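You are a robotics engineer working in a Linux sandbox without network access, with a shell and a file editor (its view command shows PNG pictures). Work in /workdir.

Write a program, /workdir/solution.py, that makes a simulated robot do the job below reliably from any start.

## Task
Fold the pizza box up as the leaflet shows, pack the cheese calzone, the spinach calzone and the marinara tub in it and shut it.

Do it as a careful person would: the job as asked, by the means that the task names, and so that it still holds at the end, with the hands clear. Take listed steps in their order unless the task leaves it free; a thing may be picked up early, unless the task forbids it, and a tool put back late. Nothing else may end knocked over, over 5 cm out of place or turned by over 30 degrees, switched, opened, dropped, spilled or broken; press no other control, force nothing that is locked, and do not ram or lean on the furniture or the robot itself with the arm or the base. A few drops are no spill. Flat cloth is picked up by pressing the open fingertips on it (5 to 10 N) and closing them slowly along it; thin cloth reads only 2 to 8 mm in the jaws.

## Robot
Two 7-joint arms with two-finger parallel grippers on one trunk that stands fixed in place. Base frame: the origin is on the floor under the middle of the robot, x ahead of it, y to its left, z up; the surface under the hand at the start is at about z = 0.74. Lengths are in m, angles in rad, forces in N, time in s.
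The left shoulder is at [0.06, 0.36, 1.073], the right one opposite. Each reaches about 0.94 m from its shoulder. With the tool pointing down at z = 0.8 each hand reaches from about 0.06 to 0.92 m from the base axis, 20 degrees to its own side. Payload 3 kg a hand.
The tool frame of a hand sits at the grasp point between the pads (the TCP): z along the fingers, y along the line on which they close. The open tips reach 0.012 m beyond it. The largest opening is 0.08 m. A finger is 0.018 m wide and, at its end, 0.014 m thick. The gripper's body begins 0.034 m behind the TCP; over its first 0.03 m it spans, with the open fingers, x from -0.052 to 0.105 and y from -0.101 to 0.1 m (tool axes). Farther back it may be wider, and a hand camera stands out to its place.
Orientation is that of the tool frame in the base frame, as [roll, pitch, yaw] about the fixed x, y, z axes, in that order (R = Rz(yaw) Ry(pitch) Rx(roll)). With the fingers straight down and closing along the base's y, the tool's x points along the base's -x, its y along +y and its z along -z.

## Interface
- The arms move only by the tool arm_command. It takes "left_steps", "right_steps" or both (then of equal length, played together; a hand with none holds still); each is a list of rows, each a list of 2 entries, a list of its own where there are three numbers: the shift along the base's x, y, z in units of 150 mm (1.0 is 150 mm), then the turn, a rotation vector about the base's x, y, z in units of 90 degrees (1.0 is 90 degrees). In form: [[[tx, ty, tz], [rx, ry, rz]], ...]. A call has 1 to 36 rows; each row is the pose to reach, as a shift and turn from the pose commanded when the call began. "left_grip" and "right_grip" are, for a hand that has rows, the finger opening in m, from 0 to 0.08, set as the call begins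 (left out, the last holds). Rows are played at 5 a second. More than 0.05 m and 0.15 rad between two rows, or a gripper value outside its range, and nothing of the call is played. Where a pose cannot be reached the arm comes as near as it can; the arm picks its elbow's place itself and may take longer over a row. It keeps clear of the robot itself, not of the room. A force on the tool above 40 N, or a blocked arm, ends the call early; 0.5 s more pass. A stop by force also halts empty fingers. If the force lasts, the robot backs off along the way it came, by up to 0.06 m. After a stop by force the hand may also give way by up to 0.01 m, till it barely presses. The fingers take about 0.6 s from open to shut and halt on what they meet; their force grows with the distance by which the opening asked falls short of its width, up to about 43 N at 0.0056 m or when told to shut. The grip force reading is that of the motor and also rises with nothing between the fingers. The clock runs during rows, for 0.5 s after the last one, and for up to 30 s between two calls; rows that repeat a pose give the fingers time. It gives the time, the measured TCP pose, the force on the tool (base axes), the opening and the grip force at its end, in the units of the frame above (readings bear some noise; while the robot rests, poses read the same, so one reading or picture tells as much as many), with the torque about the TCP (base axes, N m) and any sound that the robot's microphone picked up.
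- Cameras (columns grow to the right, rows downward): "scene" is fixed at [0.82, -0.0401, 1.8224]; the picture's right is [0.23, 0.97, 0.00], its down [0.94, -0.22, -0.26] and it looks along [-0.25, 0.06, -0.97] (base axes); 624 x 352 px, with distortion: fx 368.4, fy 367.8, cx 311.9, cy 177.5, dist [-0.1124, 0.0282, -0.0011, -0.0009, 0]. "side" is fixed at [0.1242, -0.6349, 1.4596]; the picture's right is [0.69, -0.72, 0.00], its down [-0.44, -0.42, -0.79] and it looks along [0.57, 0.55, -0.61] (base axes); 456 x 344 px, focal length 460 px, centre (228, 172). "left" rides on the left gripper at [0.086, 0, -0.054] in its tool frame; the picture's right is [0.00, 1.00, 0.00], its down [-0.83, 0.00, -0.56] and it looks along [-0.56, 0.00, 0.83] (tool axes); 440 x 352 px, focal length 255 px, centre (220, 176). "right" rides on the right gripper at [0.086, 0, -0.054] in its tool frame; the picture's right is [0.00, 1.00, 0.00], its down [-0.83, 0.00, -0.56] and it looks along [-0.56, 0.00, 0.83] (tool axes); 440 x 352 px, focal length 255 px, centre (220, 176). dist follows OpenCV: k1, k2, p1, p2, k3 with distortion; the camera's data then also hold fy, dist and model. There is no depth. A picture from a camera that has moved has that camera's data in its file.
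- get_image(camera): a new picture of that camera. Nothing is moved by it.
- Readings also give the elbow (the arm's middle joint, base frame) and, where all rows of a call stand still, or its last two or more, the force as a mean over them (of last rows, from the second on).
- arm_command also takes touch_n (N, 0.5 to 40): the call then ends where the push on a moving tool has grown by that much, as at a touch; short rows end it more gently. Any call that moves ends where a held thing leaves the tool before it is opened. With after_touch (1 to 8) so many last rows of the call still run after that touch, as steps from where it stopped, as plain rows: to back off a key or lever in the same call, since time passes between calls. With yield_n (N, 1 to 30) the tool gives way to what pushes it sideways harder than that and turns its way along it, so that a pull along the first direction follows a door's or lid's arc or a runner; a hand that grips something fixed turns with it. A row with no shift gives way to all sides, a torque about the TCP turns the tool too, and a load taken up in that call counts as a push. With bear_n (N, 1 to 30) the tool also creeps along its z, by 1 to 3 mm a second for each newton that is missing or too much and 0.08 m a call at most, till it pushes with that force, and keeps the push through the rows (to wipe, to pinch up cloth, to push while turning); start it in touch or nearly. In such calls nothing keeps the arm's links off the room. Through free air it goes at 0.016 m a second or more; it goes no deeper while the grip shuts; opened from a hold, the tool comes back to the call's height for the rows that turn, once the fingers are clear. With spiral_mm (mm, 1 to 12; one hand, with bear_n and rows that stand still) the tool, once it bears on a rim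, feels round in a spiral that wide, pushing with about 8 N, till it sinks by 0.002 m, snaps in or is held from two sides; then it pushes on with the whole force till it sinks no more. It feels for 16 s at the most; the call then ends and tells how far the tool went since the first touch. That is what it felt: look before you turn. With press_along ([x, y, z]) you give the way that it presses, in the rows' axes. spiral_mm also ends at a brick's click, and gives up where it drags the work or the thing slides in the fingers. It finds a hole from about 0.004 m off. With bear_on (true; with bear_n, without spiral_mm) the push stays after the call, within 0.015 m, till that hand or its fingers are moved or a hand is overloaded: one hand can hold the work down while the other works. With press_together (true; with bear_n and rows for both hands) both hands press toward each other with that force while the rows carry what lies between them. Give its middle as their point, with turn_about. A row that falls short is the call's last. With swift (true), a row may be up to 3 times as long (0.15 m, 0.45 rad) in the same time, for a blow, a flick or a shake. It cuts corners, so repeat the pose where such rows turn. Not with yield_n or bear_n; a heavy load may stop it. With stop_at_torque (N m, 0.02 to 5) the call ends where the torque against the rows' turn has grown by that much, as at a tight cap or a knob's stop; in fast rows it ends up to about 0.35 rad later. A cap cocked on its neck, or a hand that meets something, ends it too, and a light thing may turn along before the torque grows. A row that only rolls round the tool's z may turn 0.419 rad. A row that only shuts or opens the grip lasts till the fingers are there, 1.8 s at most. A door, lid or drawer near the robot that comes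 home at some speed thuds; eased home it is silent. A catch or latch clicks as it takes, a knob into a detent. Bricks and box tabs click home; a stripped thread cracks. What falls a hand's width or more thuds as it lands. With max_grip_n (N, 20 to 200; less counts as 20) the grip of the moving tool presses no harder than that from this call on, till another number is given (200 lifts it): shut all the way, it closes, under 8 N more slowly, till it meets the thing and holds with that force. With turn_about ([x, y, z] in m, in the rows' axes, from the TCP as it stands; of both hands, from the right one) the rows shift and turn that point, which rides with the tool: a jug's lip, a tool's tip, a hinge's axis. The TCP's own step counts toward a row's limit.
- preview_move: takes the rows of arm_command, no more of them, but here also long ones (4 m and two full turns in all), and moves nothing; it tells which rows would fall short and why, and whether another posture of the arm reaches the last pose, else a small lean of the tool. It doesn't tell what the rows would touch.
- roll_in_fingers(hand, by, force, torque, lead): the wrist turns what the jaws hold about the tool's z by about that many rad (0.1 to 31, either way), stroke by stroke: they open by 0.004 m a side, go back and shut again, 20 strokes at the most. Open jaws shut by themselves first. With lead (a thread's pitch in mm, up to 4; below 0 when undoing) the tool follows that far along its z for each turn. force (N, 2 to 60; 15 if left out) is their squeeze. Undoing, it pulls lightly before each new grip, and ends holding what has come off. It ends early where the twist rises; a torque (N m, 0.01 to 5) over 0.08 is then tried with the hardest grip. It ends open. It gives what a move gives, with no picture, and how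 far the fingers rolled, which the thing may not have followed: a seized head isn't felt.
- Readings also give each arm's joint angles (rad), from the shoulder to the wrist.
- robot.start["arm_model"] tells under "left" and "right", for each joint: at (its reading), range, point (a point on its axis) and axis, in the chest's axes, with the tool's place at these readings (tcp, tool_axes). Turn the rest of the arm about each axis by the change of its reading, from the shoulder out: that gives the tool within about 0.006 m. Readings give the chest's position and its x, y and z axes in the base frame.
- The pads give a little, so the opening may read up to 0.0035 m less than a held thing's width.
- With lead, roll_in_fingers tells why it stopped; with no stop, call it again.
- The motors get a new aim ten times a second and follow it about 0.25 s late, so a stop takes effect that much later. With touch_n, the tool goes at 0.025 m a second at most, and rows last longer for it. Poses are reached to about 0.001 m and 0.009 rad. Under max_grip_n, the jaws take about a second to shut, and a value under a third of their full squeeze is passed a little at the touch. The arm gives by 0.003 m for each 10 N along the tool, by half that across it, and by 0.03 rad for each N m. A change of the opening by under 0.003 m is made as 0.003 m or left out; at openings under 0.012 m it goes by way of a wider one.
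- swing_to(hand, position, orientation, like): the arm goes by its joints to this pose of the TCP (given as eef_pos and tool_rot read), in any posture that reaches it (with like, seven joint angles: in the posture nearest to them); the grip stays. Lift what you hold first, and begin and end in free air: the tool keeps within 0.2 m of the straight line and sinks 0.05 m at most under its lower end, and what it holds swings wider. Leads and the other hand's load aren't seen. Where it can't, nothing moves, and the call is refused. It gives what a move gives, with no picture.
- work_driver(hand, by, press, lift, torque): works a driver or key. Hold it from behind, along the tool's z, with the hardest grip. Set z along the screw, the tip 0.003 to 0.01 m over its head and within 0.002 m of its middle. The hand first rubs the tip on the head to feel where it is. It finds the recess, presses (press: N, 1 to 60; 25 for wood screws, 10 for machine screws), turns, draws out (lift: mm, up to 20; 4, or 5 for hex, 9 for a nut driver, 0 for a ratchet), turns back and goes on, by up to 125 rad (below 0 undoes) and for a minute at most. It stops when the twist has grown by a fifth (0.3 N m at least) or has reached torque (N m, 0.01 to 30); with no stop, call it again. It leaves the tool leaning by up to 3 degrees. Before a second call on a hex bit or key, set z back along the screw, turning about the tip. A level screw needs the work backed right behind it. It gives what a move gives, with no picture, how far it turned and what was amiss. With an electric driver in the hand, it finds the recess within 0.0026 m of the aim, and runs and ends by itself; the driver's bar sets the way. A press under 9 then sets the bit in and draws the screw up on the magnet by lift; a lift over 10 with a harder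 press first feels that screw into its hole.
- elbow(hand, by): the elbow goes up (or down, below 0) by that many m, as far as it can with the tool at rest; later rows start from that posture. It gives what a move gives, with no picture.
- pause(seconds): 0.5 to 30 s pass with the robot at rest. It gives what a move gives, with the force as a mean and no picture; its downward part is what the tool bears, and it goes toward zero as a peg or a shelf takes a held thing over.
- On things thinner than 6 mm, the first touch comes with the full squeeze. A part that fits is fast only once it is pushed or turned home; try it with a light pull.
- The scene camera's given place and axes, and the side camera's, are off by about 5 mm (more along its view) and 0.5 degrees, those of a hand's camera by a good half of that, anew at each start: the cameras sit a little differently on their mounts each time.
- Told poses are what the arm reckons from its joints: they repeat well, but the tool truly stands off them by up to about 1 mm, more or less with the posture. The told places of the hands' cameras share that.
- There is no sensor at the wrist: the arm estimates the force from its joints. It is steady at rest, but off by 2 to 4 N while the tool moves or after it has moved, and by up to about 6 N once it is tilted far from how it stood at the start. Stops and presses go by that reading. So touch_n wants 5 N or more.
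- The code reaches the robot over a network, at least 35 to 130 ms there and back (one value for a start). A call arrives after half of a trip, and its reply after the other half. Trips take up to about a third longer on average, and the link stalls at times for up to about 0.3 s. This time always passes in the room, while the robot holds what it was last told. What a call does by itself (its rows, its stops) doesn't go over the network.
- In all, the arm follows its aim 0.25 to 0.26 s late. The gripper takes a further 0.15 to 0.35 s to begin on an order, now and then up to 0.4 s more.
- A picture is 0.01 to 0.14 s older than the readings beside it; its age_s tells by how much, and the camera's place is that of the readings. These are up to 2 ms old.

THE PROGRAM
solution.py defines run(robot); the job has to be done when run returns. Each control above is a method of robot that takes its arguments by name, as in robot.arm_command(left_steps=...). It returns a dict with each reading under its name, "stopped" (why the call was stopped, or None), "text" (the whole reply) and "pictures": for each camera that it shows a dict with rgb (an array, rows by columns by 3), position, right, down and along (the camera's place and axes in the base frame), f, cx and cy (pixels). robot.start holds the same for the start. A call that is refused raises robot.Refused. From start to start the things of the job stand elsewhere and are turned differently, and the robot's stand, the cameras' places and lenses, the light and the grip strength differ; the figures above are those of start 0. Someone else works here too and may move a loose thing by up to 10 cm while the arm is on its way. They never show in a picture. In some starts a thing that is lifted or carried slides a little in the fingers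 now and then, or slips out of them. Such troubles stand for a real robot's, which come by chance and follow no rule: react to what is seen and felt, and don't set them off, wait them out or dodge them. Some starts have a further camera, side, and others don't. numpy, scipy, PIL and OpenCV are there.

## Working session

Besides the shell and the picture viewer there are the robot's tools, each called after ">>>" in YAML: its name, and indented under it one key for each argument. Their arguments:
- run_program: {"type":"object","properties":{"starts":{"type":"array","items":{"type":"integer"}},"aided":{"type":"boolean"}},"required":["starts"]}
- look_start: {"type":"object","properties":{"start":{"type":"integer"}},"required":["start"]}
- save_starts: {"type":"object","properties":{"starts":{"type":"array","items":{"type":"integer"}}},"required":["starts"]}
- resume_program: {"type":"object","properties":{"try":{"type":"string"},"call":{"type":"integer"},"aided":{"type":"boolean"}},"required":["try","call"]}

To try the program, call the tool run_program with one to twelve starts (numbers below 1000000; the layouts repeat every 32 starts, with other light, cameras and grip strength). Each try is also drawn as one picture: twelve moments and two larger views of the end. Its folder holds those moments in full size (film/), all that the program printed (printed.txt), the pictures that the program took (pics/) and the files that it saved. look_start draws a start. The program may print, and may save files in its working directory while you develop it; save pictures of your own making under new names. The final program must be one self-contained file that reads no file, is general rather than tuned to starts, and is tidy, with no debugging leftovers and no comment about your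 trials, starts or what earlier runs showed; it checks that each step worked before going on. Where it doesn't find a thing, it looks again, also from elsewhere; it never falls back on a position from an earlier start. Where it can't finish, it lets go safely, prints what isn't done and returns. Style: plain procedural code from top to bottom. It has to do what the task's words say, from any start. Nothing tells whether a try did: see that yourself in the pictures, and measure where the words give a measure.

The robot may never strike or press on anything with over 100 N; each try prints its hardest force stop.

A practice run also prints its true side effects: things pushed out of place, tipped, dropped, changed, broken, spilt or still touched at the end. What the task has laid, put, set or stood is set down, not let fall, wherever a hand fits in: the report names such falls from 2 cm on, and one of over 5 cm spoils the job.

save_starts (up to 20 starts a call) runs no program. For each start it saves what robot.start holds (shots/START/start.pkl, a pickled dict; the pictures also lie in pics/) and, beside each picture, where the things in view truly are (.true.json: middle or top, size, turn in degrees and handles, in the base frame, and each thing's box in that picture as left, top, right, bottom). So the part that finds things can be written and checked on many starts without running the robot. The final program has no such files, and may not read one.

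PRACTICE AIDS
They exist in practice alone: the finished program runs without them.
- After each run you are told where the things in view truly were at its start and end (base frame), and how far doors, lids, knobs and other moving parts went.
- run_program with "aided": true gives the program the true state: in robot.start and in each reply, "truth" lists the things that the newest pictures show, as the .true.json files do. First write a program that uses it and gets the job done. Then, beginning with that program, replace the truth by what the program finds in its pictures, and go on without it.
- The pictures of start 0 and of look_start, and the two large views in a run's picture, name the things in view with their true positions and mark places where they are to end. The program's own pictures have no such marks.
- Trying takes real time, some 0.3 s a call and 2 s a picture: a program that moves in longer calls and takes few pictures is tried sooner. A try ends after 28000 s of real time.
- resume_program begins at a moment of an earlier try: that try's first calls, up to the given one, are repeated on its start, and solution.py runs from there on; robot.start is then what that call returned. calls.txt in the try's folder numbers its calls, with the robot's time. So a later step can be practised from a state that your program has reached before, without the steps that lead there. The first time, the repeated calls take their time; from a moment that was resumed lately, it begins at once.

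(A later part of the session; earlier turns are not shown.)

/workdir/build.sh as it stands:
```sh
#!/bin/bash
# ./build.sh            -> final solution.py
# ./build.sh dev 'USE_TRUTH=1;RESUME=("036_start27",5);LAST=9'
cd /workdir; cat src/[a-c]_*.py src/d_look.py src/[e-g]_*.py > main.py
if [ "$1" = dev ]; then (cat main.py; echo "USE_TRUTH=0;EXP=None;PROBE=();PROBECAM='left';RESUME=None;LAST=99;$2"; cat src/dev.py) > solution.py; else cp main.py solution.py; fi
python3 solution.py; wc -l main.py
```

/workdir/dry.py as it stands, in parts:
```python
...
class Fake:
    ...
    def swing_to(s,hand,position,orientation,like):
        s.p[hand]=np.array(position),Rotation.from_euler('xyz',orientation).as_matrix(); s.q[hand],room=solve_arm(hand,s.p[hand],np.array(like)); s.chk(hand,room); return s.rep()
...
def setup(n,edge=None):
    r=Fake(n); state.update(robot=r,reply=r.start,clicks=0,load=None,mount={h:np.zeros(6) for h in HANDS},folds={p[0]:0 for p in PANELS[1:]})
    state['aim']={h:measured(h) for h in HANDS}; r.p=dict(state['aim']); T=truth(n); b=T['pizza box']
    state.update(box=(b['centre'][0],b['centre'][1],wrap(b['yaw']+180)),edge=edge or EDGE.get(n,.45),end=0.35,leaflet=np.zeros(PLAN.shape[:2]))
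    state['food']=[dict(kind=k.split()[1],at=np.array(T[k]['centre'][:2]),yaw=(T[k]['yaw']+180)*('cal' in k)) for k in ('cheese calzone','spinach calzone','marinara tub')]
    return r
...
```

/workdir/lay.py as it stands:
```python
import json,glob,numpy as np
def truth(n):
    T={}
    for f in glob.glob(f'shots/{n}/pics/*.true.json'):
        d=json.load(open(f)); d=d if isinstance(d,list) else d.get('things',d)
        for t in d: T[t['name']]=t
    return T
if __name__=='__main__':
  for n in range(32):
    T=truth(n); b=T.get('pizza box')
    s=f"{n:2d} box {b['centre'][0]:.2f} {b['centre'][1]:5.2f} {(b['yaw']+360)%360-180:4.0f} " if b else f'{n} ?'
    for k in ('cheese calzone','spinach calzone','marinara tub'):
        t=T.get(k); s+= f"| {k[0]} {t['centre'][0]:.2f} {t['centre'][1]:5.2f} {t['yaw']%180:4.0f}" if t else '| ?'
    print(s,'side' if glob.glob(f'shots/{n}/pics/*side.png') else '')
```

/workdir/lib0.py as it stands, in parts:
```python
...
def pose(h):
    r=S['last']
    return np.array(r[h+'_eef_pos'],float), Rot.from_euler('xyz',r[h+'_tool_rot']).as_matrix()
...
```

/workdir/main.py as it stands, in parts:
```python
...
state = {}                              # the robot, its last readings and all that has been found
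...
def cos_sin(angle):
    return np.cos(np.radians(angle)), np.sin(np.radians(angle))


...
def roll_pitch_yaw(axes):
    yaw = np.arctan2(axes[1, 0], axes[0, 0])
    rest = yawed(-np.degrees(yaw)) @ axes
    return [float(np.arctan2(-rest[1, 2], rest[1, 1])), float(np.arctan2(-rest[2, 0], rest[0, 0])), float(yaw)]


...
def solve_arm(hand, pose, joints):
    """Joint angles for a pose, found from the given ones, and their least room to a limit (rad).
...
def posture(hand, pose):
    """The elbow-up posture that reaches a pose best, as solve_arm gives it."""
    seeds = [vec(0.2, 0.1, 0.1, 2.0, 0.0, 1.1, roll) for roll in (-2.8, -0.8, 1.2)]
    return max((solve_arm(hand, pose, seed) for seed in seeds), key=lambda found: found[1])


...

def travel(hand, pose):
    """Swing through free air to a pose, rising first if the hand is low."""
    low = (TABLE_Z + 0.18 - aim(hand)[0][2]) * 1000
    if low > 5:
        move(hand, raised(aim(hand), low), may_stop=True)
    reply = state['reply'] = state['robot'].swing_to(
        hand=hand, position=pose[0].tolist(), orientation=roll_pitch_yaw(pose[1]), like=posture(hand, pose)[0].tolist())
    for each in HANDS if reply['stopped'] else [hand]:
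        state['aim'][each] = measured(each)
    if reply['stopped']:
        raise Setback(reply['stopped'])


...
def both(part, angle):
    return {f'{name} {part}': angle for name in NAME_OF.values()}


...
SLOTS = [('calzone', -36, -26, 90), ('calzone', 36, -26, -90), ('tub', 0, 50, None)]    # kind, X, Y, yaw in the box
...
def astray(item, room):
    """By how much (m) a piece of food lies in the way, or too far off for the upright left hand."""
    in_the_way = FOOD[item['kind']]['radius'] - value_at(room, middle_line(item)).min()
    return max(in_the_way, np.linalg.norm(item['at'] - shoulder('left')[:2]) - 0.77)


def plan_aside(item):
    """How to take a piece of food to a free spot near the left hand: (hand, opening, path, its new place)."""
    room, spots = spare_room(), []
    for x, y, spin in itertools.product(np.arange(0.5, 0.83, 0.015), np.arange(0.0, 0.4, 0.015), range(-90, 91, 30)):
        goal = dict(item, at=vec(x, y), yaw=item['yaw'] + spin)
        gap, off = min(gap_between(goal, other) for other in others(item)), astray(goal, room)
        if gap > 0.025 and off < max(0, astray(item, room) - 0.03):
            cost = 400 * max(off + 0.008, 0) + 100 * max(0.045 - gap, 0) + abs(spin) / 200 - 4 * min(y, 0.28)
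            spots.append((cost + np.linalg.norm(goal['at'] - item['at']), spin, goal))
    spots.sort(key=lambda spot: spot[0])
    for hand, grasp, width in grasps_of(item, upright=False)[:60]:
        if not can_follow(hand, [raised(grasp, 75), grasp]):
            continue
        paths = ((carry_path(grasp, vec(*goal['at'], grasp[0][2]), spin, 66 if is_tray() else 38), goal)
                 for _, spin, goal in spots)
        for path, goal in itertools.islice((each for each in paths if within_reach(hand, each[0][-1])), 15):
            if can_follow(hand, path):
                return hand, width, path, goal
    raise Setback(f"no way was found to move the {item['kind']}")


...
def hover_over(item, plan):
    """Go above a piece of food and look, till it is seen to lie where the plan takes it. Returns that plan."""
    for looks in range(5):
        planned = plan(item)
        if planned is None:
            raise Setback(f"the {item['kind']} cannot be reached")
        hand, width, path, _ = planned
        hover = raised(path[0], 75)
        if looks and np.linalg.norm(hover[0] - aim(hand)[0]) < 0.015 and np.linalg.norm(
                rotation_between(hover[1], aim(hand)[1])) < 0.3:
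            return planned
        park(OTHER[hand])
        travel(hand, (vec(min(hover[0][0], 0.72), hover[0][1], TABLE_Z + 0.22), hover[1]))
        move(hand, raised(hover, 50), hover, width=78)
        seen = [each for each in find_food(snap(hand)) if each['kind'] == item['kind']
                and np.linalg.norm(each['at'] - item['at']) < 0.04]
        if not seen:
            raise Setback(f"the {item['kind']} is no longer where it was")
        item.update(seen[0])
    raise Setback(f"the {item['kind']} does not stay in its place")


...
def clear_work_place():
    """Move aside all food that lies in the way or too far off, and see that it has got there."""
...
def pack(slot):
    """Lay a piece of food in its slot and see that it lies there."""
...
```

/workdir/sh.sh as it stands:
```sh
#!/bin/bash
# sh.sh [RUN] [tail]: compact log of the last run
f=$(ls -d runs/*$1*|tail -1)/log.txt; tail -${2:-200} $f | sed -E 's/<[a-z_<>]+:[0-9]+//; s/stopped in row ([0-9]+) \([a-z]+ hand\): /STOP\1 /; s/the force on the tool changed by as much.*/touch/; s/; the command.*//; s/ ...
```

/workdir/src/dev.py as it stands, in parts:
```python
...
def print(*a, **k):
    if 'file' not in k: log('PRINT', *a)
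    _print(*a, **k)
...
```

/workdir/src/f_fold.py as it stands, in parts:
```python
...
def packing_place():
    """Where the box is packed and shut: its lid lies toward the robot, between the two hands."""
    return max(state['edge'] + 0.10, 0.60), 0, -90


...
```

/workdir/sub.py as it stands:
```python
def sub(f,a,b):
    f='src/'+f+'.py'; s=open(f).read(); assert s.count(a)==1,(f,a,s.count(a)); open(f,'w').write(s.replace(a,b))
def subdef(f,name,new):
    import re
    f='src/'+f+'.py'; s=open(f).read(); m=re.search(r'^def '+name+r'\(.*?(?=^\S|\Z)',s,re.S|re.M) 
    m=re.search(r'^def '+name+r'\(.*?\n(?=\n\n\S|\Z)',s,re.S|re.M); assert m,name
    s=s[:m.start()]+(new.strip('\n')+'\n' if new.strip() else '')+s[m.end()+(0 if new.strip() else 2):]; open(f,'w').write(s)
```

```bash
cd /workdir && PYTHONPATH=. python3 -c "
from sub import *
sub('f_fold',\"max(state['edge'] + 0.10, 0.58)\",\"max(state['edge'] + 0.10, 0.60)\")" && ./build.sh && cat > t5.py <<'EOF'
exec(open('dry.py').read().split("if __name__")[0])
def show(): print([(i['kind'],i['at'].round(3).tolist(),round(i['yaw'])) for i in state['food']])
_c=carry
def carry(item,plan):
    p=plan(item); print('  carry',item['kind'],item['at'],p[0],p[1],'->',p[3]['at'],round(p[3]['yaw']),'z',p[2][0][1][:,2]); _c(item,plan)
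for n in (7,6):
    r=setup(n); print(n,state['box'],state['edge']); show(); clear_work_place(); show(); print(r.warn); r.warn={}
    state['box']=packing_place(); state['folds'].update({'front wall':90,**both('side',89),'wall top':89,'inner wall':90,**both('front ear',90),**both('back ear',84),'back wall':28,'lid flap':60,**both('lid wing',55)})
    for s in SLOTS:
        try: pack(s)
        except Setback as e: print(e)
    show(); print(r.warn)
EOF
time python3 t5.py
```

```text
1611 main.py
7 (0.619, -0.188, 21.0) 0.45
[('calzone', [0.552, 0.143], 159), ('calzone', [0.533, 0.038], 349), ('tub', [0.733, 0.069], 0)]
  carry calzone [0.55 0.14] left 78 -> [0.55 0.28] 159 z [ 0.  0. -1.]
  carry tub [0.73 0.07] left 78 -> [0.74 0.28] 0 z [ 0.  0. -1.]
  carry calzone [0.53 0.04] left 78 -> [0.67 0.2 ] 349 z [-0.02 -0.1  -0.99]
[('calzone', [0.545, 0.285], 159), ('calzone', [0.665, 0.195], 349), ('tub', [0.74, 0.285], 0)]
{}
  carry calzone [0.67 0.2 ] left 78 -> [0.67 0.2 ] 349 z [-0.02 -0.1  -0.99]
  carry calzone [0.67 0.2 ] left 78 -> [0.67 0.2 ] 349 z [-0.02 -0.1  -0.99]
  carry calzone [0.67 0.2 ] left 78 -> [0.67 0.2 ] 349 z [-0.02 -0.1  -0.99]
  carry calzone [0.67 0.2 ] left 78 -> [0.67 0.2 ] 349 z [-0.02 -0.1  -0.99]
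the calzone is not in its place in the box
  carry calzone [0.67 0.2 ] left 78 -> [0.67 0.2 ] 349 z [-0.02 -0.1  -0.99]
  carry calzone [0.67 0.2 ] left 78 -> [0.67 0.2 ] 349 z [-0.02 -0.1  -0.99]
  carry calzone [0.67 0.2 ] left 78 -> [0.67 0.2 ] 349 z [-0.02 -0.1  -0.99]
  carry calzone [0.67 0.2 ] left 78 -> [0.67 0.2 ] 349 z [-0.02 -0.1  -0.99]
the calzone is not in its place in the box
  carry tub [0.74 0.28] left 78 -> [0.65 0.  ] 0 z [ 0.  0. -1.]
[('calzone', [0.545, 0.285], 159), ('calzone', [0.665, 0.195], 349), ('tub', [0.65, 0.0], 0)]
{}
6 (0.636, -0.235, 7.0) 0.45
[('calzone', [0.504, 0.034], 82), ('calzone', [0.68, 0.045], 209), ('tub', [0.72, 0.232], 0)]
  carry calzone [0.68 0.04] left 78 -> [0.62 0.28] 209 z [-0.15 -0.08 -0.98]
  carry calzone [0.5  0.03] left 78 -> [0.5  0.27] 82 z [ 0.  0. -1.]
[('calzone', [0.5, 0.27], 82), ('calzone', [0.62, 0.285], 209), ('tub', [0.72, 0.232], 0)]
{('hover_over:916', 'left'): np.float64(0.103), ('hover_over:917', 'left'): np.float64(0.128), ('bring:929', 'left'): np.float64(-0.036), ('carry:952', 'left'): np.float64(-0.026), ('carry:955', 'left'): np.float64(-0.043), ('table_view:662', 'left'): np.float64(-0.046)}
  carry calzone [0.62 0.28] left 78 -> [0.57 0.04] 360 z [ 0.  0. -1.]
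  carry calzone [0.5  0.27] left 78 -> [ 0.57 -0.04] 180 z [ 0.  0. -1.]
  carry tub [0.72 0.23] left 78 -> [0.65 0.  ] 0 z [ 0.  0. -1.]
[('calzone', [0.574, -0.036], 180), ('calzone', [0.574, 0.036], 360), ('tub', [0.65, 0.0], 0)]
{}
real	1m0.330s
user	1m0.478s
sys	0m0.048s
```

```bash
cd /workdir && cat > p.py <<'EOF'
from sub import *
sub('a_base','''def travel(hand, pose):
    """Swing through free air to a pose, rising first if the hand is low."""''','''def travel(hand, pose, then=None):
    """Swing through free air to a pose, rising first if the hand is low; the posture suits the pose that comes then."""''')
sub('a_base','''    reply = state['reply'] = state['robot'].swing_to(
        hand=hand, position=pose[0].tolist(), orientation=roll_pitch_yaw(pose[1]), like=posture(hand, pose)[0].tolist())''','''    joints, _ = solve_arm(hand, pose, posture(hand, then or pose)[0])
    reply = state['reply'] = state['robot'].swing_to(
        hand=hand, position=pose[0].tolist(), orientation=roll_pitch_yaw(pose[1]), like=joints.tolist())''')
sub('e_food','''TABLE_Z + 0.22), hover[1]))''','''TABLE_Z + 0.22), hover[1]), then=path[0])''')
sub('e_food','''        if gap > 0.025 and off < max(0, astray(item, room) - 0.03):
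            cost = 400 * max(off + 0.008, 0) + 100 * max(0.045 - gap, 0) + abs(spin) / 200 - 4 * min(y, 0.28)
            spots.append((cost + np.linalg.norm(goal['at'] - item['at']), spin, goal))''','''        way = np.linalg.norm(goal['at'] - item['at'])
        palm = y - 0.105 * abs(cos_sin(goal['yaw'])[0]) * (item['kind'] == 'calzone')     # it has to clear the tray
        if gap > 0.025 and off < max(0, astray(item, room) - 0.03) and (spin or way > 0.02):
            cost = 400 * max(off + 0.008, 0) + 100 * max(0.045 - gap, 0) + 60 * max(0.125 - palm, 0)
            spots.append((cost + way + abs(spin) / 200 - 4 * min(y, 0.28), spin, goal))''')
EOF
PYTHONPATH=. python3 p.py; ./build.sh; time python3 t5.py; ./build.sh dev ''
```

```text
1614 main.py
7 (0.619, -0.188, 21.0) 0.45
[('calzone', [0.552, 0.143], 159), ('calzone', [0.533, 0.038], 349), ('tub', [0.733, 0.069], 0)]
  carry calzone [0.55 0.14] left 78 -> [0.55 0.28] 159 z [ 0.  0. -1.]
  carry tub [0.73 0.07] left 78 -> [0.74 0.28] 0 z [ 0.  0. -1.]
  carry calzone [0.53 0.04] left 78 -> [0.68 0.21] 319 z [-0.02 -0.1  -0.99]
[('calzone', [0.545, 0.285], 159), ('calzone', [0.68, 0.21], 319), ('tub', [0.74, 0.285], 0)]
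{}
  carry calzone [0.68 0.21] left 58.0 -> [0.57 0.04] 360 z [ 0.  0. -1.]
  carry calzone [0.55 0.28] left 78 -> [ 0.57 -0.04] 180 z [ 0.  0. -1.]
  carry tub [0.74 0.28] left 78 -> [0.65 0.  ] 0 z [ 0.  0. -1.]
[('calzone', [0.574, -0.036], 180), ('calzone', [0.574, 0.036], 360), ('tub', [0.65, 0.0], 0)]
{}
6 (0.636, -0.235, 7.0) 0.45
[('calzone', [0.504, 0.034], 82), ('calzone', [0.68, 0.045], 209), ('tub', [0.72, 0.232], 0)]
  carry calzone [0.68 0.04] left 78 -> [0.62 0.28] 209 z [-0.15 -0.08 -0.98]
  carry calzone [0.5  0.03] left 78 -> [0.5  0.27] 82 z [ 0.  0. -1.]
[('calzone', [0.5, 0.27], 82), ('calzone', [0.62, 0.285], 209), ('tub', [0.72, 0.232], 0)]
{}
  carry calzone [0.62 0.28] left 78 -> [0.57 0.04] 360 z [ 0.  0. -1.]
  carry calzone [0.5  0.27] left 78 -> [ 0.57 -0.04] 180 z [ 0.  0. -1.]
  carry tub [0.72 0.23] left 78 -> [0.65 0.  ] 0 z [ 0.  0. -1.]
[('calzone', [0.574, -0.036], 180), ('calzone', [0.574, 0.036], 360), ('tub', [0.65, 0.0], 0)]
{}
1614 main.py
real	0m26.646s
user	0m26.789s
sys	0m0.052s
```

>>> run_program:
  starts: [0,1,4,21]
  aided: true

```text
start 0: the program ran to its end; ended at 924 s after 409 calls; force stops 4, the hardest at 40 N; side effects: none; picture: runs/057_start0/film.png
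truly, at the start (base frame, m): pizza box middle [0.648, -0.045, 0.741], turned -171.0 degrees; cheese calzone middle [0.571, 0.257, 0.753], turned 79.0 degrees; pizza box inside top [0.649, -0.047, 0.743], turned -171.0 degrees; spinach calzone middle [0.804, 0.272, 0.753], turned 83.0 degrees; marinara tub middle [0.675, 0.302, 0.754], turned -108.0 degrees; pizza box back wall middle [0.667, -0.167, 0.741], turned to -0.0 degrees (shut 90.0, open 0.0); pizza box right back ear middle [0.55, -0.184, 0.741], turned to 0.0 degrees (shut 90.0, open 0.0); pizza box lid middle [0.685, -0.283, 0.741], turned to 0.0 degrees (shut 90.0, open 0.0); pizza box right lid wing middle [0.579, -0.303, 0.741], turned to 0.0 degrees (shut 90.0, open 0.0); pizza box right side middle [0.532, -0.063, 0.741], turned to 0.0 degrees (shut 90.0, open 0.0); pizza box inner wall middle [0.621, 0.136, 0.741], turned to -0.0 degrees (shut 90.0, open 0.0); pizza box left back ear middle [0.784, -0.148, 0.741], turned to 0.0 degrees (shut 90.0, open 0.0); pizza box left lid wing middle [0.792, -0.27, 0.741], turned to 0.0 degrees (shut 90.0, open 0.0); pizza box wall top middle [0.625, 0.107, 0.741], turned to -0.0 degrees (shut 90.0, open 0.0); pizza box left side middle [0.765, -0.027, 0.741], turned to 0.0 degrees (shut 90.0, open 0.0); pizza box lid flap middle [0.702, -0.395, 0.741], turned to 0.0 degrees (shut 90.0, open 0.0)
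truly, at the end (base frame, m): pizza box middle [0.508, -0.177, 0.742], turned -175.0 degrees; cheese calzone middle [0.571, 0.257, 0.753], turned 79.0 degrees; pizza box inside top [0.509, -0.179, 0.743], turned -175.0 degrees; spinach calzone middle [0.804, 0.272, 0.753], turned 83.0 degrees; marinara tub middle [0.675, 0.302, 0.754], turned -108.0 degrees; pizza box lid flap middle [0.54, -0.53, 0.742], turned to 0.1 degrees (shut 90.0, open 0.0); pizza box right lid wing middle [0.422, -0.43, 0.742], turned to 0.1 degrees (shut 90.0, open 0.0); pizza box lid middle [0.53, -0.417, 0.741], turned to 0.0 degrees (shut 90.0, open 0.0); pizza box right back ear middle [0.437, -0.291, 0.777], turned to 62.1 degrees (shut 90.0, open 0.0); pizza box left lid wing middle [0.637, -0.411, 0.742], turned to 0.7 degrees (shut 90.0, open 0.0); pizza box back wall middle [0.519, -0.3, 0.742], turned to -0.0 degrees (shut 90.0, open 0.0)
truly, parts that move: pizza box back wall turns from 90 (shut) to 0 (open) degrees: -0 at the start, -0.6 to 6.4 on the way, -0 at the end; pizza box right back ear turns from 90 (shut) to 0 (open) degrees: 0 at the start, 0 to 107.8 on the way, 62.1 at the end; pizza box lid turns from 90 (shut) to 0 (open) degrees: 0 at the start, -0.1 to 0.3 on the way, 0 at the end; pizza box right lid wing turns from 90 (shut) to 0 (open) degrees: 0 at the start, 0 to 0.1 on the way, 0.1 at the end; pizza box right side turns from 90 (shut) to 0 (open) degrees: 0 at the start, 0 to 104.4 on the way, 61.3 at the end; pizza box inner wall turns from 90 (shut) to 0 (open) degrees: -0 at the start, -6.9 to 2.1 on the way, 1 at the end; pizza box left back ear turns from 90 (shut) to 0 (open) degrees: 0 at the start, 0 to 108.3 on the way, 63.7 at the end; pizza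 box left lid wing turns from 90 (shut) to 0 (open) degrees: 0 at the start, 0 to 1.2 on the way, 0.7 at the end
Setback: stopped in row 13 (left hand): the force on the tool passed its limit at 40 N (the readings are from after the stop); the commanded pose is now the measured one
Setback: stopped in row 14 (left hand): the force on the tool passed its limit at 40 N (the readings are from after the stop); the commanded pose is now the measured one
Setback: stopped in row 17 (left hand): the force on the tool passed its limit at 40 N (the readings are from after the stop); the commanded pose is now the measured one
Setback: stopped in row 17 (left hand): the force on the tool passed its limit at 40 N (the readings are from after the stop); the commanded pose is now the measured one
Setback: the tabs have not clicked home
Not done: roll the front wall over

start 1: the program ran to its end; ended at 988 s after 440 calls; force stops 4, the hardest at 40 N; side effects: none; picture: runs/057_start1/film.png
truly, at the start (base frame, m): pizza box middle [0.637, -0.225, 0.741], turned 142.0 degrees; cheese calzone middle [0.542, 0.053, 0.753], turned 115.0 degrees; pizza box inside top [0.636, -0.226, 0.743], turned 142.0 degrees; spinach calzone middle [0.697, 0.108, 0.753], turned -88.0 degrees; marinara tub middle [0.809, 0.182, 0.754], turned 179.0 degrees; pizza box back wall middle [0.561, -0.322, 0.741], turned to -0.0 degrees (shut 90.0, open 0.0); pizza box right side middle [0.543, -0.152, 0.741], turned to 0.0 degrees (shut 90.0, open 0.0); pizza box right back ear middle [0.468, -0.249, 0.741], turned to 0.0 degrees (shut 90.0, open 0.0); pizza box left side middle [0.73, -0.297, 0.741], turned to -0.0 degrees (shut 90.0, open 0.0); pizza box left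 back ear middle [0.655, -0.394, 0.741], turned to 0.0 degrees (shut 90.0, open 0.0); pizza box front wall middle [0.712, -0.127, 0.741], turned to -0.0 degrees (shut 90.0, open 0.0); pizza box lid middle [0.489, -0.415, 0.741], turned to -0.0 degrees (shut 90.0, open 0.0); pizza box right front ear middle [0.619, -0.056, 0.741], turned to -0.0 degrees (shut 90.0, open 0.0); pizza box wall top middle [0.731, -0.104, 0.741], turned to -0.0 degrees (shut 90.0, open 0.0); pizza box left front ear middle [0.805, -0.2, 0.741], turned to -0.0 degrees (shut 90.0, open 0.0); pizza box right lid wing middle [0.401, -0.352, 0.741], turned to 0.0 degrees (shut 90.0, open 0.0)
truly, at the end (base frame, m): pizza box middle [0.511, -0.179, 0.742], turned -176.0 degrees; cheese calzone middle [0.546, 0.283, 0.753], turned 116.0 degrees; pizza box inside top [0.511, -0.181, 0.743], turned -176.0 degrees; spinach calzone middle [0.695, 0.283, 0.753], turned -89.0 degrees; marinara tub middle [0.809, 0.182, 0.754], turned 179.0 degrees; pizza box lid flap middle [0.533, -0.533, 0.742], turned to 0.1 degrees (shut 90.0, open 0.0); pizza box right lid wing middle [0.419, -0.43, 0.741], turned to -0.0 degrees (shut 90.0, open 0.0); pizza box lid middle [0.526, -0.42, 0.741], turned to 0.0 degrees (shut 90.0, open 0.0); pizza box right back ear middle [0.434, -0.295, 0.776], turned to 52.2 degrees (shut 90.0, open 0.0); pizza box left lid wing middle [0.634, -0.417, 0.742], turned to 0.8 degrees (shut 90.0, open 0.0); pizza box back wall middle [0.519, -0.302, 0.742], turned to -0.0 degrees (shut 90.0, open 0.0)
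truly, parts that move: pizza box back wall turns from 90 (shut) to 0 (open) degrees: -0 at the start, -1 to 4.6 on the way, -0 at the end; pizza box right side turns from 90 (shut) to 0 (open) degrees: 0 at the start, 0 to 103.5 on the way, 60.7 at the end; pizza box right back ear turns from 90 (shut) to 0 (open) degrees: 0 at the start, 0 to 108.3 on the way, 52.2 at the end; pizza box left side turns from 90 (shut) to 0 (open) degrees: -0 at the start, -0 to 102.2 on the way, 59.9 at the end; pizza box left back ear turns from 90 (shut) to 0 (open) degrees: 0 at the start, -0.1 to 107.2 on the way, 61.1 at the end; pizza box front wall turns from 90 (shut) to 0 (open) degrees: -0 at the start, -0.2 to 67 on the way, 11.6 at the end; pizza box lid turns from 90 (shut) to 0 (open) degrees: -0 at the start, -0.4 to 1 on the way, 0 at the end; pizza box right front ear turns from 90 (shut) to 0 (open) degrees: -0 at the start, -0.8 to 107.5 on the way, 61.3 at the end
Setback: stopped in row 14 (left hand): the force on the tool passed its limit at 40 N (the readings are from after the stop); the commanded pose is now the measured one
Setback: stopped in row 14 (left hand): the force on the tool passed its limit at 40 N (the readings are from after the stop); the commanded pose is now the measured one
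Setback: the tabs have not clicked home
Setback: stopped in row 19 (left hand): the force on the tool passed its limit at 40 N (the readings are from after the stop); the commanded pose is now the measured one
Setback: stopped in row 19 (left hand): the force on the tool passed its limit at 40 N (the readings are from after the stop); the commanded pose is now the measured one
Not done: roll the front wall over

start 4: the program ran to its end; ended at 1542 s after 640 calls; force stops 1, the hardest at 40 N; side effects: none; picture: runs/057_start4/film.png
truly, at the start (base frame, m): pizza box middle [0.663, -0.267, 0.741], turned -178.0 degrees; cheese calzone middle [0.562, 0.032, 0.753], turned -114.0 degrees; pizza box inside top [0.663, -0.268, 0.743], turned -178.0 degrees; spinach calzone middle [0.83, -0.037, 0.753], turned -108.0 degrees; marinara tub middle [0.81, 0.087, 0.754], turned -44.0 degrees; pizza box right side middle [0.545, -0.27, 0.741], turned to 0.0 degrees (shut 90.0, open 0.0); pizza box right back ear middle [0.548, -0.392, 0.741], turned to 0.0 degrees (shut 90.0, open 0.0); pizza box right front ear middle [0.542, -0.147, 0.741], turned to -0.0 degrees (shut 90.0, open 0.0); pizza box back wall middle [0.666, -0.39, 0.741], turned to -0.0 degrees (shut 90.0, open 0.0); pizza box inner wall middle [0.658, -0.084, 0.741], turned to -0.0 degrees (shut 90.0, open 0.0); pizza box right lid wing middle [0.562, -0.514, 0.741], turned to 0.0 degrees (shut 90.0, open 0.0); pizza box wall top middle [0.659, -0.114, 0.741], turned to -0.0 degrees (shut 90.0, open 0.0); pizza box front wall middle [0.66, -0.143, 0.741], turned to -0.0 degrees (shut 90.0, open 0.0); pizza box lid middle [0.669, -0.508, 0.741], turned to 0.0 degrees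 (shut 90.0, open 0.0); pizza box left side middle [0.781, -0.263, 0.741], turned to 0.0 degrees (shut 90.0, open 0.0); pizza box left front ear middle [0.778, -0.141, 0.741], turned to -0.0 degrees (shut 90.0, open 0.0)
truly, at the end (base frame, m): pizza box middle [0.611, 0.0, 0.741], turned 90.0 degrees; cheese calzone middle [0.586, -0.037, 0.756], turned -1.0 degrees; pizza box inside top [0.609, 0.0, 0.743], turned 90.0 degrees; spinach calzone middle [0.583, 0.034, 0.756], turned 179.0 degrees; marinara tub middle [0.662, -0.002, 0.757], turned -37.0 degrees
truly, parts that move: pizza box right side turns from 90 (shut) to 0 (open) degrees: 0 at the start, 0 to 103.5 on the way, 89.5 at the end; pizza box right back ear turns from 90 (shut) to 0 (open) degrees: 0 at the start, 0 to 121.8 on the way, 89.7 at the end; pizza box right front ear turns from 90 (shut) to 0 (open) degrees: -0 at the start, -0.5 to 107.3 on the way, 89.6 at the end; pizza box back wall turns from 90 (shut) to 0 (open) degrees: -0 at the start, -0.7 to 90.5 on the way, 90.1 at the end; pizza box inner wall turns from 90 (shut) to 0 (open) degrees: -0 at the start, -0 to 109 on the way, 89.1 at the end; pizza box right lid wing turns from 90 (shut) to 0 (open) degrees: 0 at the start, 0 to 115 on the way, 88 at the end; pizza box wall top turns from 90 (shut) to 0 (open) degrees: -0 at the start, -0 to 98.3 on the way, 90.1 at the end; pizza box front wall turns from 90 (shut) to 0 (open) degrees: -0 at the start, -0 to 99.6 on the way, 89.5 at the end
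Setback: the tub is no longer where it was
The box is folded, packed and shut.

start 21: the program ran to its end; ended at 1570 s after 684 calls; force stops 1, the hardest at 40 N; side effects: none; picture: runs/057_start21/film.png
truly, at the start (base frame, m): pizza box middle [0.701, -0.307, 0.741], turned -164.0 degrees; cheese calzone middle [0.627, 0.095, 0.753], turned -40.0 degrees; pizza box inside top [0.701, -0.309, 0.743], turned -164.0 degrees; spinach calzone middle [0.763, 0.13, 0.753], turned -41.0 degrees; marinara tub middle [0.824, -0.007, 0.754], turned -122.0 degrees; pizza box right side middle [0.587, -0.339, 0.741], turned to 0.0 degrees (shut 90.0, open 0.0); pizza box right front ear middle [0.554, -0.221, 0.741], turned to -0.0 degrees (shut 90.0, open 0.0); pizza box right back ear middle [0.62, -0.457, 0.741], turned to 0.0 degrees (shut 90.0, open 0.0); pizza box front wall middle [0.668, -0.189, 0.741], turned to -0.0 degrees (shut 90.0, open 0.0); pizza box wall top middle [0.66, -0.16, 0.741], turned to -0.0 degrees (shut 90.0, open 0.0); pizza box inner wall middle [0.652, -0.132, 0.741], turned to -0.0 degrees (shut 90.0, open 0.0); pizza box back wall middle [0.734, -0.426, 0.741], turned to -0.0 degrees (shut 90.0, open 0.0); pizza box right lid wing middle [0.663, -0.572, 0.741], turned to 0.0 degrees (shut 90.0, open 0.0); pizza box left side middle [0.815, -0.276, 0.741], turned to 0.0 degrees (shut 90.0, open 0.0); pizza box left front ear middle [0.781, -0.158, 0.741], turned to -0.0 degrees (shut 90.0, open 0.0)
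truly, at the end (base frame, m): pizza box middle [0.613, 0.0, 0.741], turned 89.0 degrees; cheese calzone middle [0.585, 0.036, 0.756], turned 179.0 degrees; pizza box inside top [0.611, 0.0, 0.743], turned 89.0 degrees; spinach calzone middle [0.588, -0.036, 0.756], turned -1.0 degrees; marinara tub middle [0.665, -0.001, 0.757], turned -153.0 degrees
truly, parts that move: pizza box right side turns from 90 (shut) to 0 (open) degrees: 0 at the start, 0 to 103.3 on the way, 89.5 at the end; pizza box right front ear turns from 90 (shut) to 0 (open) degrees: -0 at the start, -0 to 108.6 on the way, 89.6 at the end; pizza box right back ear turns from 90 (shut) to 0 (open) degrees: 0 at the start, 0 to 121.6 on the way, 89.6 at the end; pizza box front wall turns from 90 (shut) to 0 (open) degrees: -0 at the start, -0 to 101.2 on the way, 89.5 at the end; pizza box wall top turns from 90 (shut) to 0 (open) degrees: -0 at the start, -0 to 98.2 on the way, 90.1 at the end; pizza box inner wall turns from 90 (shut) to 0 (open) degrees: -0 at the start, -0 to 109.4 on the way, 89.2 at the end; pizza box back wall turns from 90 (shut) to 0 (open) degrees: -0 at the start, -0.6 to 90.5 on the way, 89.9 at the end; pizza box right lid wing turns from 90 (shut) to 0 (open) degrees: 0 at the start, 0 to 114.9 on the way, 88 at the end
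Setback: the calzone is not in the fingers
The box is folded, packed and shut.
```

```bash
cd /workdir; cat > sum.sh <<'EOF'
#!/bin/bash
# sum.sh RUN... : steps, setbacks and hard stops of runs
for r in "$@"; do d=$(ls -d runs/$r*|tail -1); echo "## $d: $(grep '==== STEP' $d/log.txt | awk '{printf "%s@%s ",$3,$5}')"
grep -E 'PRINT|REFUSED|Traceback|Error|exceed|above 40|out of reach|==== STEP' $d/log.txt | awk '/==== STEP/{s=$3;next}{print "  s" s, $0}' | sed -E 's/; the command.*//' | cut -c1-${W:-190} | head -${N:-14}; done
EOF
chmod +x sum.sh; ./sum.sh 057 058 059 060
```

```text
## runs/057_start4: 0@1 1@33 2@130 3@198 4@248 5@288 6@327 7@351 8@393 9@452 10@497 11@504 12@532 13@560 14@589 15@609 
  s1 PRINT Setback: the tub is no longer where it was
  s15 PRINT The box is folded, packed and shut.
## : 
## : 
## : ls: cannot access 'runs/058*': No such file or directory
grep: /log.txt: No such file or directory
grep: /log.txt: No such file or directory
ls: cannot access 'runs/059*': No such file or directory
grep: /log.txt: No such file or directory
grep: /log.txt: No such file or directory
ls: cannot access 'runs/060*': No such file or directory
grep: /log.txt: No such file or directory
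grep: /log.txt: No such file or directory
```

```bash
cd /workdir; ./sum.sh 057_start0 057_start1 057_start21; W=200 ./sh.sh 057_start0 400 | sed -n '/STEP 6/,/STEP 7/p' | grep -v -E 'withdraw:|travel:|view:' | head -50
```

```text
## runs/057_start0: 0@1 1@33 2@34 3@101 4@151 5@191 6@230 7@285 
  s6 PRINT Setback: stopped in row 13 (left hand): the force on the tool passed its limit at 40 N (the readings are from after the stop)
  s6 PRINT Setback: stopped in row 14 (left hand): the force on the tool passed its limit at 40 N (the readings are from after the stop)
  s7 PRINT Setback: stopped in row 17 (left hand): the force on the tool passed its limit at 40 N (the readings are from after the stop)
  s7 PRINT Setback: stopped in row 17 (left hand): the force on the tool passed its limit at 40 N (the readings are from after the stop)
  s7 PRINT Setback: the tabs have not clicked home
  s7 [404] withdraw:1500<attempt:1518  L(1.0 81.2 88.5) F(-0.0 -0.3 -0.6) op0.0/33.4 R(-10.4 -109.6 17.0) F(-0.8 -3.2 16.9) op0.0/33.4 left hand out of reach, approached as far as the arm ca
  s7 PRINT Not done: roll the front wall over
## runs/057_start1: 0@1 1@33 2@79 3@133 4@184 5@224 6@263 7@318 
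  s6 PRINT Setback: stopped in row 14 (left hand): the force on the tool passed its limit at 40 N (the readings are from after the stop)
  s6 PRINT Setback: stopped in row 14 (left hand): the force on the tool passed its limit at 40 N (the readings are from after the stop)
  s7 PRINT Setback: the tabs have not clicked home
  s7 [379] withdraw:1500<attempt:1518  L(-0.2 80.6 92.1) F(0.1 -0.6 0.7) op0.0/28.6 R(-10.8 -111.5 17.4) F(2.0 -0.3 18.2) op0.0/24.9 left hand out of reach, approached as far as the arm can:
  s7 PRINT Setback: stopped in row 19 (left hand): the force on the tool passed its limit at 40 N (the readings are from after the stop)
  s7 PRINT Setback: stopped in row 19 (left hand): the force on the tool passed its limit at 40 N (the readings are from after the stop)
  s7 PRINT Not done: roll the front wall over
## runs/057_start21: 0@1 1@33 2@102 3@198 4@249 5@289 6@328 7@352 8@394 9@453 10@498 11@505 12@577 13@605 14@633 15@653 
  s11 PRINT Setback: the calzone is not in the fingers
  s15 PRINT The box is folded, packed and shut.
==== STEP 6 call 230 t=590.2 cpu=27: fold up the front wall 
[233] touch_card:1062 R(-0.4 -44.9 30.8) F(-0.7 -0.4 0.3) op70/0
[234] touch_card:1063 R(-0.2 -44.9 17.1) F(-1.4 0.2 1) op70/0.1 STOP1 touch
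[235] raise_front_wall:1265 R(-0.1 -44.9 16.6) F(-7.8 0.1 23.7) op70/0.1
[237] raise_front_wall:1267 L(-78.5 236.1 -7.1) F(0.7 -0.3 0.3) op0/31.5 R(0.3 -44.9 16.6) F(-7.3 2.9 24.2) op70/0.2
[238] approach:1125 L(-78.9 213.8 -7.1) F(-0.3 4.5 0.2) op0/32.2 R(0.7 -45 16.5) F(-6.4 2.1 23.7) op70/0.2
[239] raise_front_wall:1269 L(-78.6 127.6 60.9) F(1 0.8 -1.3) op9.9/0 STOP13 the force on the tool passed its limit at 40 N 
PRINT Setback: STOP13 the force on the tool passed its limit at 40 N 
FIT [26, 27] share 0.87 at (508.1 -167.3 2.4) err (0.1 1.5 0.4) {front wall: (37, 31.5)} TRUE {wall top: 7.4, l front ear: 62.9}
[257] touch_card:1062 R(-1 -45.4 30.1) F(-1.9 0.6 1.3) op70/0
[258] touch_card:1063 R(-0.3 -45.6 16.9) F(-2.3 1.1 1.3) op70/0.1 STOP1 touch
[259] raise_front_wall:1265 R(-0.2 -45.6 16.4) F(-8.9 1.4 23.8) op70/0
[261] raise_front_wall:1267 L(-75.7 236.8 -7) F(1.3 0.9 -0.2) op0/33.2 R(0.2 -45.5 16.4) F(-7.8 1.8 23.6) op70/0.1
[262] approach:1125 L(-75.9 211.7 -6.7) F(0.6 1.6 0.3) op0/33 R(0.4 -45.8 16.6) F(-7.3 1.6 22.9) op70/0.2
[263] raise_front_wall:1269 L(-75.9 114.7 56.8) F(0.9 2.2 -0.3) op0/33.7 STOP14 the force on the tool passed its limit at 40 N 
PRINT Setback: STOP14 the force on the tool passed its limit at 40 N 
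FIT [28, 29] share 0.88 at (506.6 -176.8 5.4) err (0.4 2 0.4) {front wall: (46, 40.4)} TRUE {wall top: 7.5, l front ear: 63}
FIT [30, 31] share 0.92 at (506.6 -176.2 5.3) err (0.5 2.6 0.3) {front wall: (42, 40.4)} TRUE {}
==== STEP 7 call 285 t=687 cpu=31: roll the front wall over 
```

View /workdir/runs/057_start4/film.png

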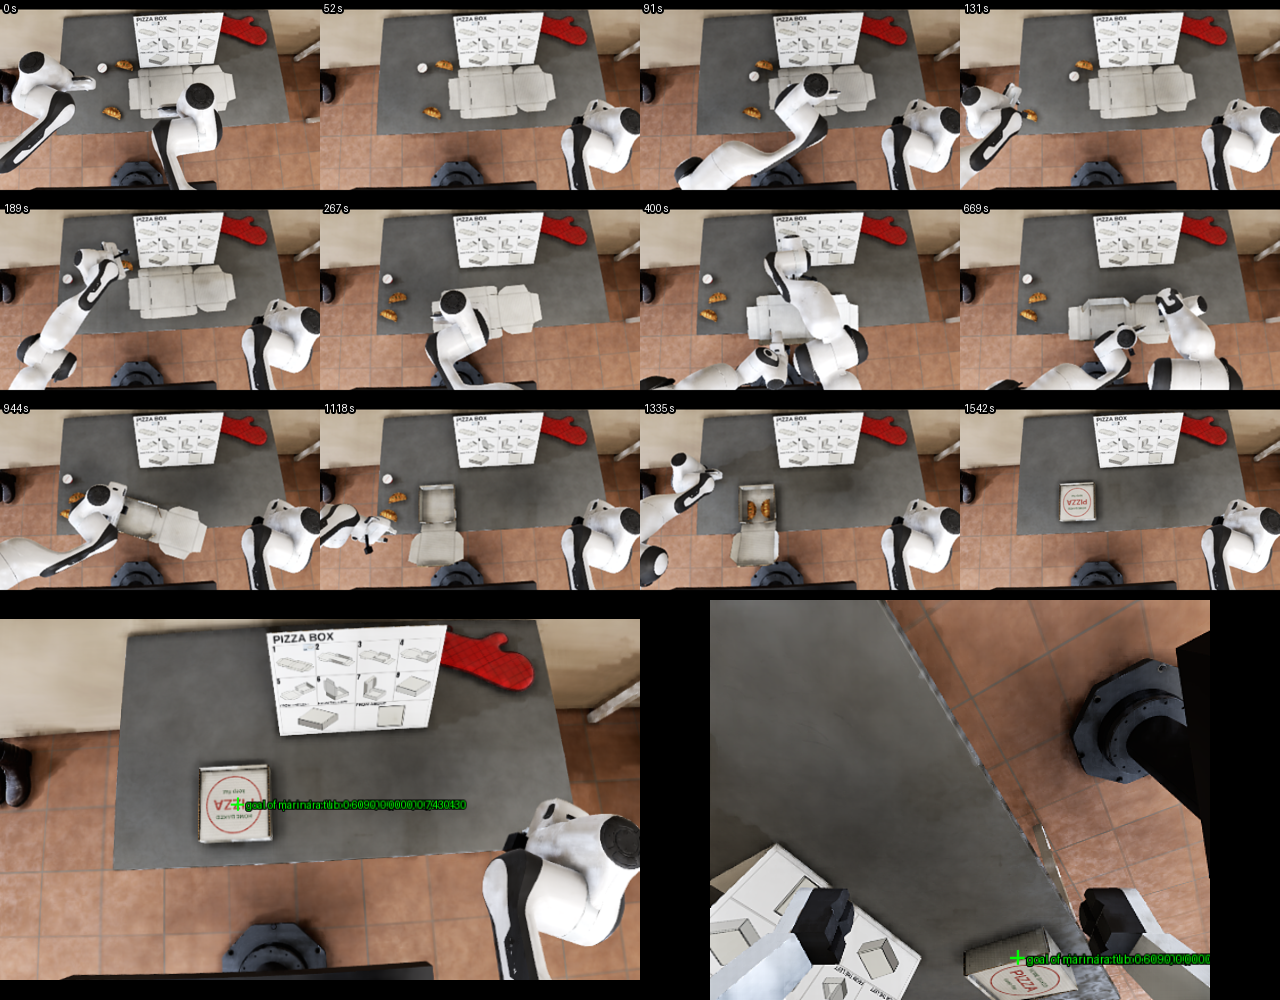

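```bash
cd /workdir && for s in 0 1 4 21; do echo "# $s"; W=260 ./sh.sh 057_start$s 900 | sed -n '/STEP 2/,/STEP 7/p' | grep -E 'FIT|raise_front_wall:12(69|71)|STEP 6' | tail -9| cut -c1-230; done; grep -n "" runs/057_start0/solution.py | sed -n '1253,1275p'
```

```text
# 0
FIT [20, 21] share 0.80 at (503.9 -148.9 0.7) err (0.8 1.9 -0.3) {l side: (55, 54.4)} TRUE {r side: 59.7}
FIT [22, 23] share 0.95 at (503.9 -149.3 0.4) err (-0.1 1.5 0.4) {lBE: (57, 54.8), l front ear: (56, 55)} TRUE {l side: 59.6}
FIT [24, 25] share 0.86 at (505 -149.8 0.7) err (0 2 0.7) {rBE: (54, 55), r front ear: (61, 55)} TRUE {l side: 59.5, r side: 61.3}
==== STEP 6 call 230 t=590.2 cpu=27: fold up the front wall 
[239] raise_front_wall:1269 L(-78.6 127.6 60.9) F(1 0.8 -1.3) op9.9/0 STOP13 the force on the tool passed its limit at 40 N 
FIT [26, 27] share 0.87 at (508.1 -167.3 2.4) err (0.1 1.5 0.4) {front wall: (37, 31.5)} TRUE {wall top: 7.4, l front ear: 62.9}
[263] raise_front_wall:1269 L(-75.9 114.7 56.8) F(0.9 2.2 -0.3) op0/33.7 STOP14 the force on the tool passed its limit at 40 N 
FIT [28, 29] share 0.88 at (506.6 -176.8 5.4) err (0.4 2 0.4) {front wall: (46, 40.4)} TRUE {wall top: 7.5, l front ear: 63}
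FIT [30, 31] share 0.92 at (506.6 -176.2 5.3) err (0.5 2.6 0.3) {front wall: (42, 40.4)} TRUE {}
# 1
FIT [21, 22] share 0.90 at (504.8 -148.7 0.7) err (2.8 1.1 0.7) {l side: (55, 54.6)} TRUE {}
FIT [23, 24] share 0.93 at (506.3 -147.5 1) err (1.2 1.3 -0) {lBE: (57, 54.5), l front ear: (56, 55.2)} TRUE {l side: 59.8}
FIT [25, 26] share 0.85 at (506 -147.6 0.6) err (-0 2.2 -0.4) {rBE: (64, 55.4), r front ear: (58, 54.2)} TRUE {r side: 60.7, l side: 59.6}
==== STEP 6 call 263 t=650.1 cpu=34: fold up the front wall 
[272] raise_front_wall:1269 L(-79.9 118.6 55.9) F(-0.5 -0.9 1.6) op10/0.1 STOP14 the force on the tool passed its limit at 40 N 
FIT [27, 28] share 0.85 at (507.6 -167 2.3) err (-0.5 0.8 0.3) {front wall: (40, 35.8)} TRUE {r front ear: 63.1, wall top: 7.3, l front ear: 63.6, rBE: 55.4}
[296] raise_front_wall:1269 L(-75.6 117.1 56.8) F(0.9 -0.3 -0.1) op10/0.1 STOP14 the force on the tool passed its limit at 40 N 
FIT [29, 30] share 0.83 at (510.7 -187.3 4.4) err (-0.4 0.5 0.4) {front wall: (43, 38.7)} TRUE {r front ear: 63.1, wall top: 7.4, l front ear: 63.6, rBE: 55.4}
FIT [31, 32] share 0.88 at (510.5 -185.5 4.3) err (-0.6 2.3 0.3) {front wall: (41, 38.7)} TRUE {rBE: 55.4}
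# 4
FIT [25, 26] share 0.94 at (534.7 -160.3 3.5) err (1.6 1.5 -0.5) {r side: (54, 56)} TRUE {}
FIT [27, 28] share 0.94 at (501.5 -150.5 -0.2) err (1.5 1.3 -0.2) {} TRUE {}
FIT [29, 30] share 0.81 at (504.1 -151.9 0) err (0.1 1.9 0) {l side: (55, 55.6)} TRUE {r side: 59.3}
FIT [31, 32] share 0.94 at (503 -152.1 0.3) err (0 1.7 0.3) {lBE: (56, 54.8), l front ear: (56, 54.9)} TRUE {l side: 60.6}
FIT [33, 34] share 0.82 at (503.8 -153 0) err (0.8 1.8 0) {rBE: (61, 54.9), r front ear: (59, 54.5)} TRUE {l side: 60.4, r side: 60.7}
==== STEP 6 call 327 t=756.5 cpu=46: fold up the front wall 
[336] raise_front_wall:1269 L(-78.8 103.9 47) F(-1.2 6.8 1.2) op0/20.4 R(1.6 -45.7 16.5) F(-0.6 -2.8 23) op70.3/0.8
[339] raise_front_wall:1271 L(-79.5 227.6 143.6) F(-1 1 0.3) op0/20.5 R(1.8 -45.6 16.6) F(1.3 -3.3 21.6) op70.3/1.3
FIT [35, 36] share 0.83 at (504.3 -155 0.4) err (1.3 1.8 -0.6) {front wall: (55, 55.7)} TRUE {rBE: 54.9}
# 21
FIT [24, 25] share 0.97 at (589.2 -161.2 16.9) err (0.6 1.5 -0.1) {r side: (55, 55.9)} TRUE {}
FIT [26, 27] share 0.95 at (550.7 -148.8 0.4) err (0.7 2 0.4) {} TRUE {}
FIT [28, 29] share 0.92 at (555.1 -148.9 0.3) err (2.1 0.9 0.3) {l side: (56, 55.6)} TRUE {r side: 59.1}
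FIT [30, 31] share 0.94 at (555.6 -149.3 0.3) err (0.6 1.5 0.3) {lBE: (57, 55.2), l front ear: (56, 55)} TRUE {l side: 60.2}
FIT [32, 33] share 0.87 at (556.5 -149.4 0.4) err (0.5 2.4 0.4) {rBE: (63, 54.9), r front ear: (55, 55.3)} TRUE {r side: 60.6}
==== STEP 6 call 328 t=737.2 cpu=41: fold up the front wall 
[337] raise_front_wall:1269 L(-80.5 104 46.3) F(-1.5 6.8 0.5) op0/19.9 R(1.4 -46.1 16.6) F(-6.6 -0.4 20.5) op70.3/1.3
[340] raise_front_wall:1271 L(-81.5 227.1 143.2) F(-1.7 1.1 -2.5) op0/19.1 R(2.1 -46.6 16.7) F(-5.6 -1.6 21) op70.3/0.8
FIT [34, 35] share 0.91 at (558.2 -150.4 0.6) err (1.2 2.4 -0.4) {front wall: (56, 56.9)} TRUE {rBE: 54.9}
1253:def raise_front_wall():
1254:    """Pin the floor with the right hand; a left fingertip lifts the front wall from below, where it overhangs."""
1255:    slide_blank(8)
1256:    x = max((state['edge'] - box_point((0, 190, 0))[0]) * 1000 - 27, -90)
1257:    c, s = cos_sin(50)
1258:    axes = tool_axes((0, -c, -s), vec(-1, 0, 0))
1259:
1260:    def tip_at(reach, angle, ahead=0):
1261:        c, s = cos_sin(angle)
1262:        return on_box(vec(x, 96.6 + reach * c + ahead, 1.5 + reach * s) - axes @ (9, 0, 12), axes)
1263:
1264:    touch_card(0, -45, leaning(15, -1))
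1265:    move('right', raised(aim('right'), -9))
1266:    travel('left', tip_at(240, 52))
1267:    move('left', tip_at(170, 45), tip_at(140, 10), tip_at(101, -6.5, 25), width=0)
1268:    approach('left', tip_at(101, -6.5))
1269:    move('left', tip_at(92, 20), tip_at(78, 45), tip_at(62, 70), tip_at(48, 90), tip_at(42, 103), step=0.012)
1270:    wait(SET_TIME)
1271:    move('left', tip_at(42, 60), tip_at(90, 35), tip_at(180, 50), step=0.015)
1272:    move('right', raised(aim('right'), 100))
1273:    park('right')
1274:
1275:
```

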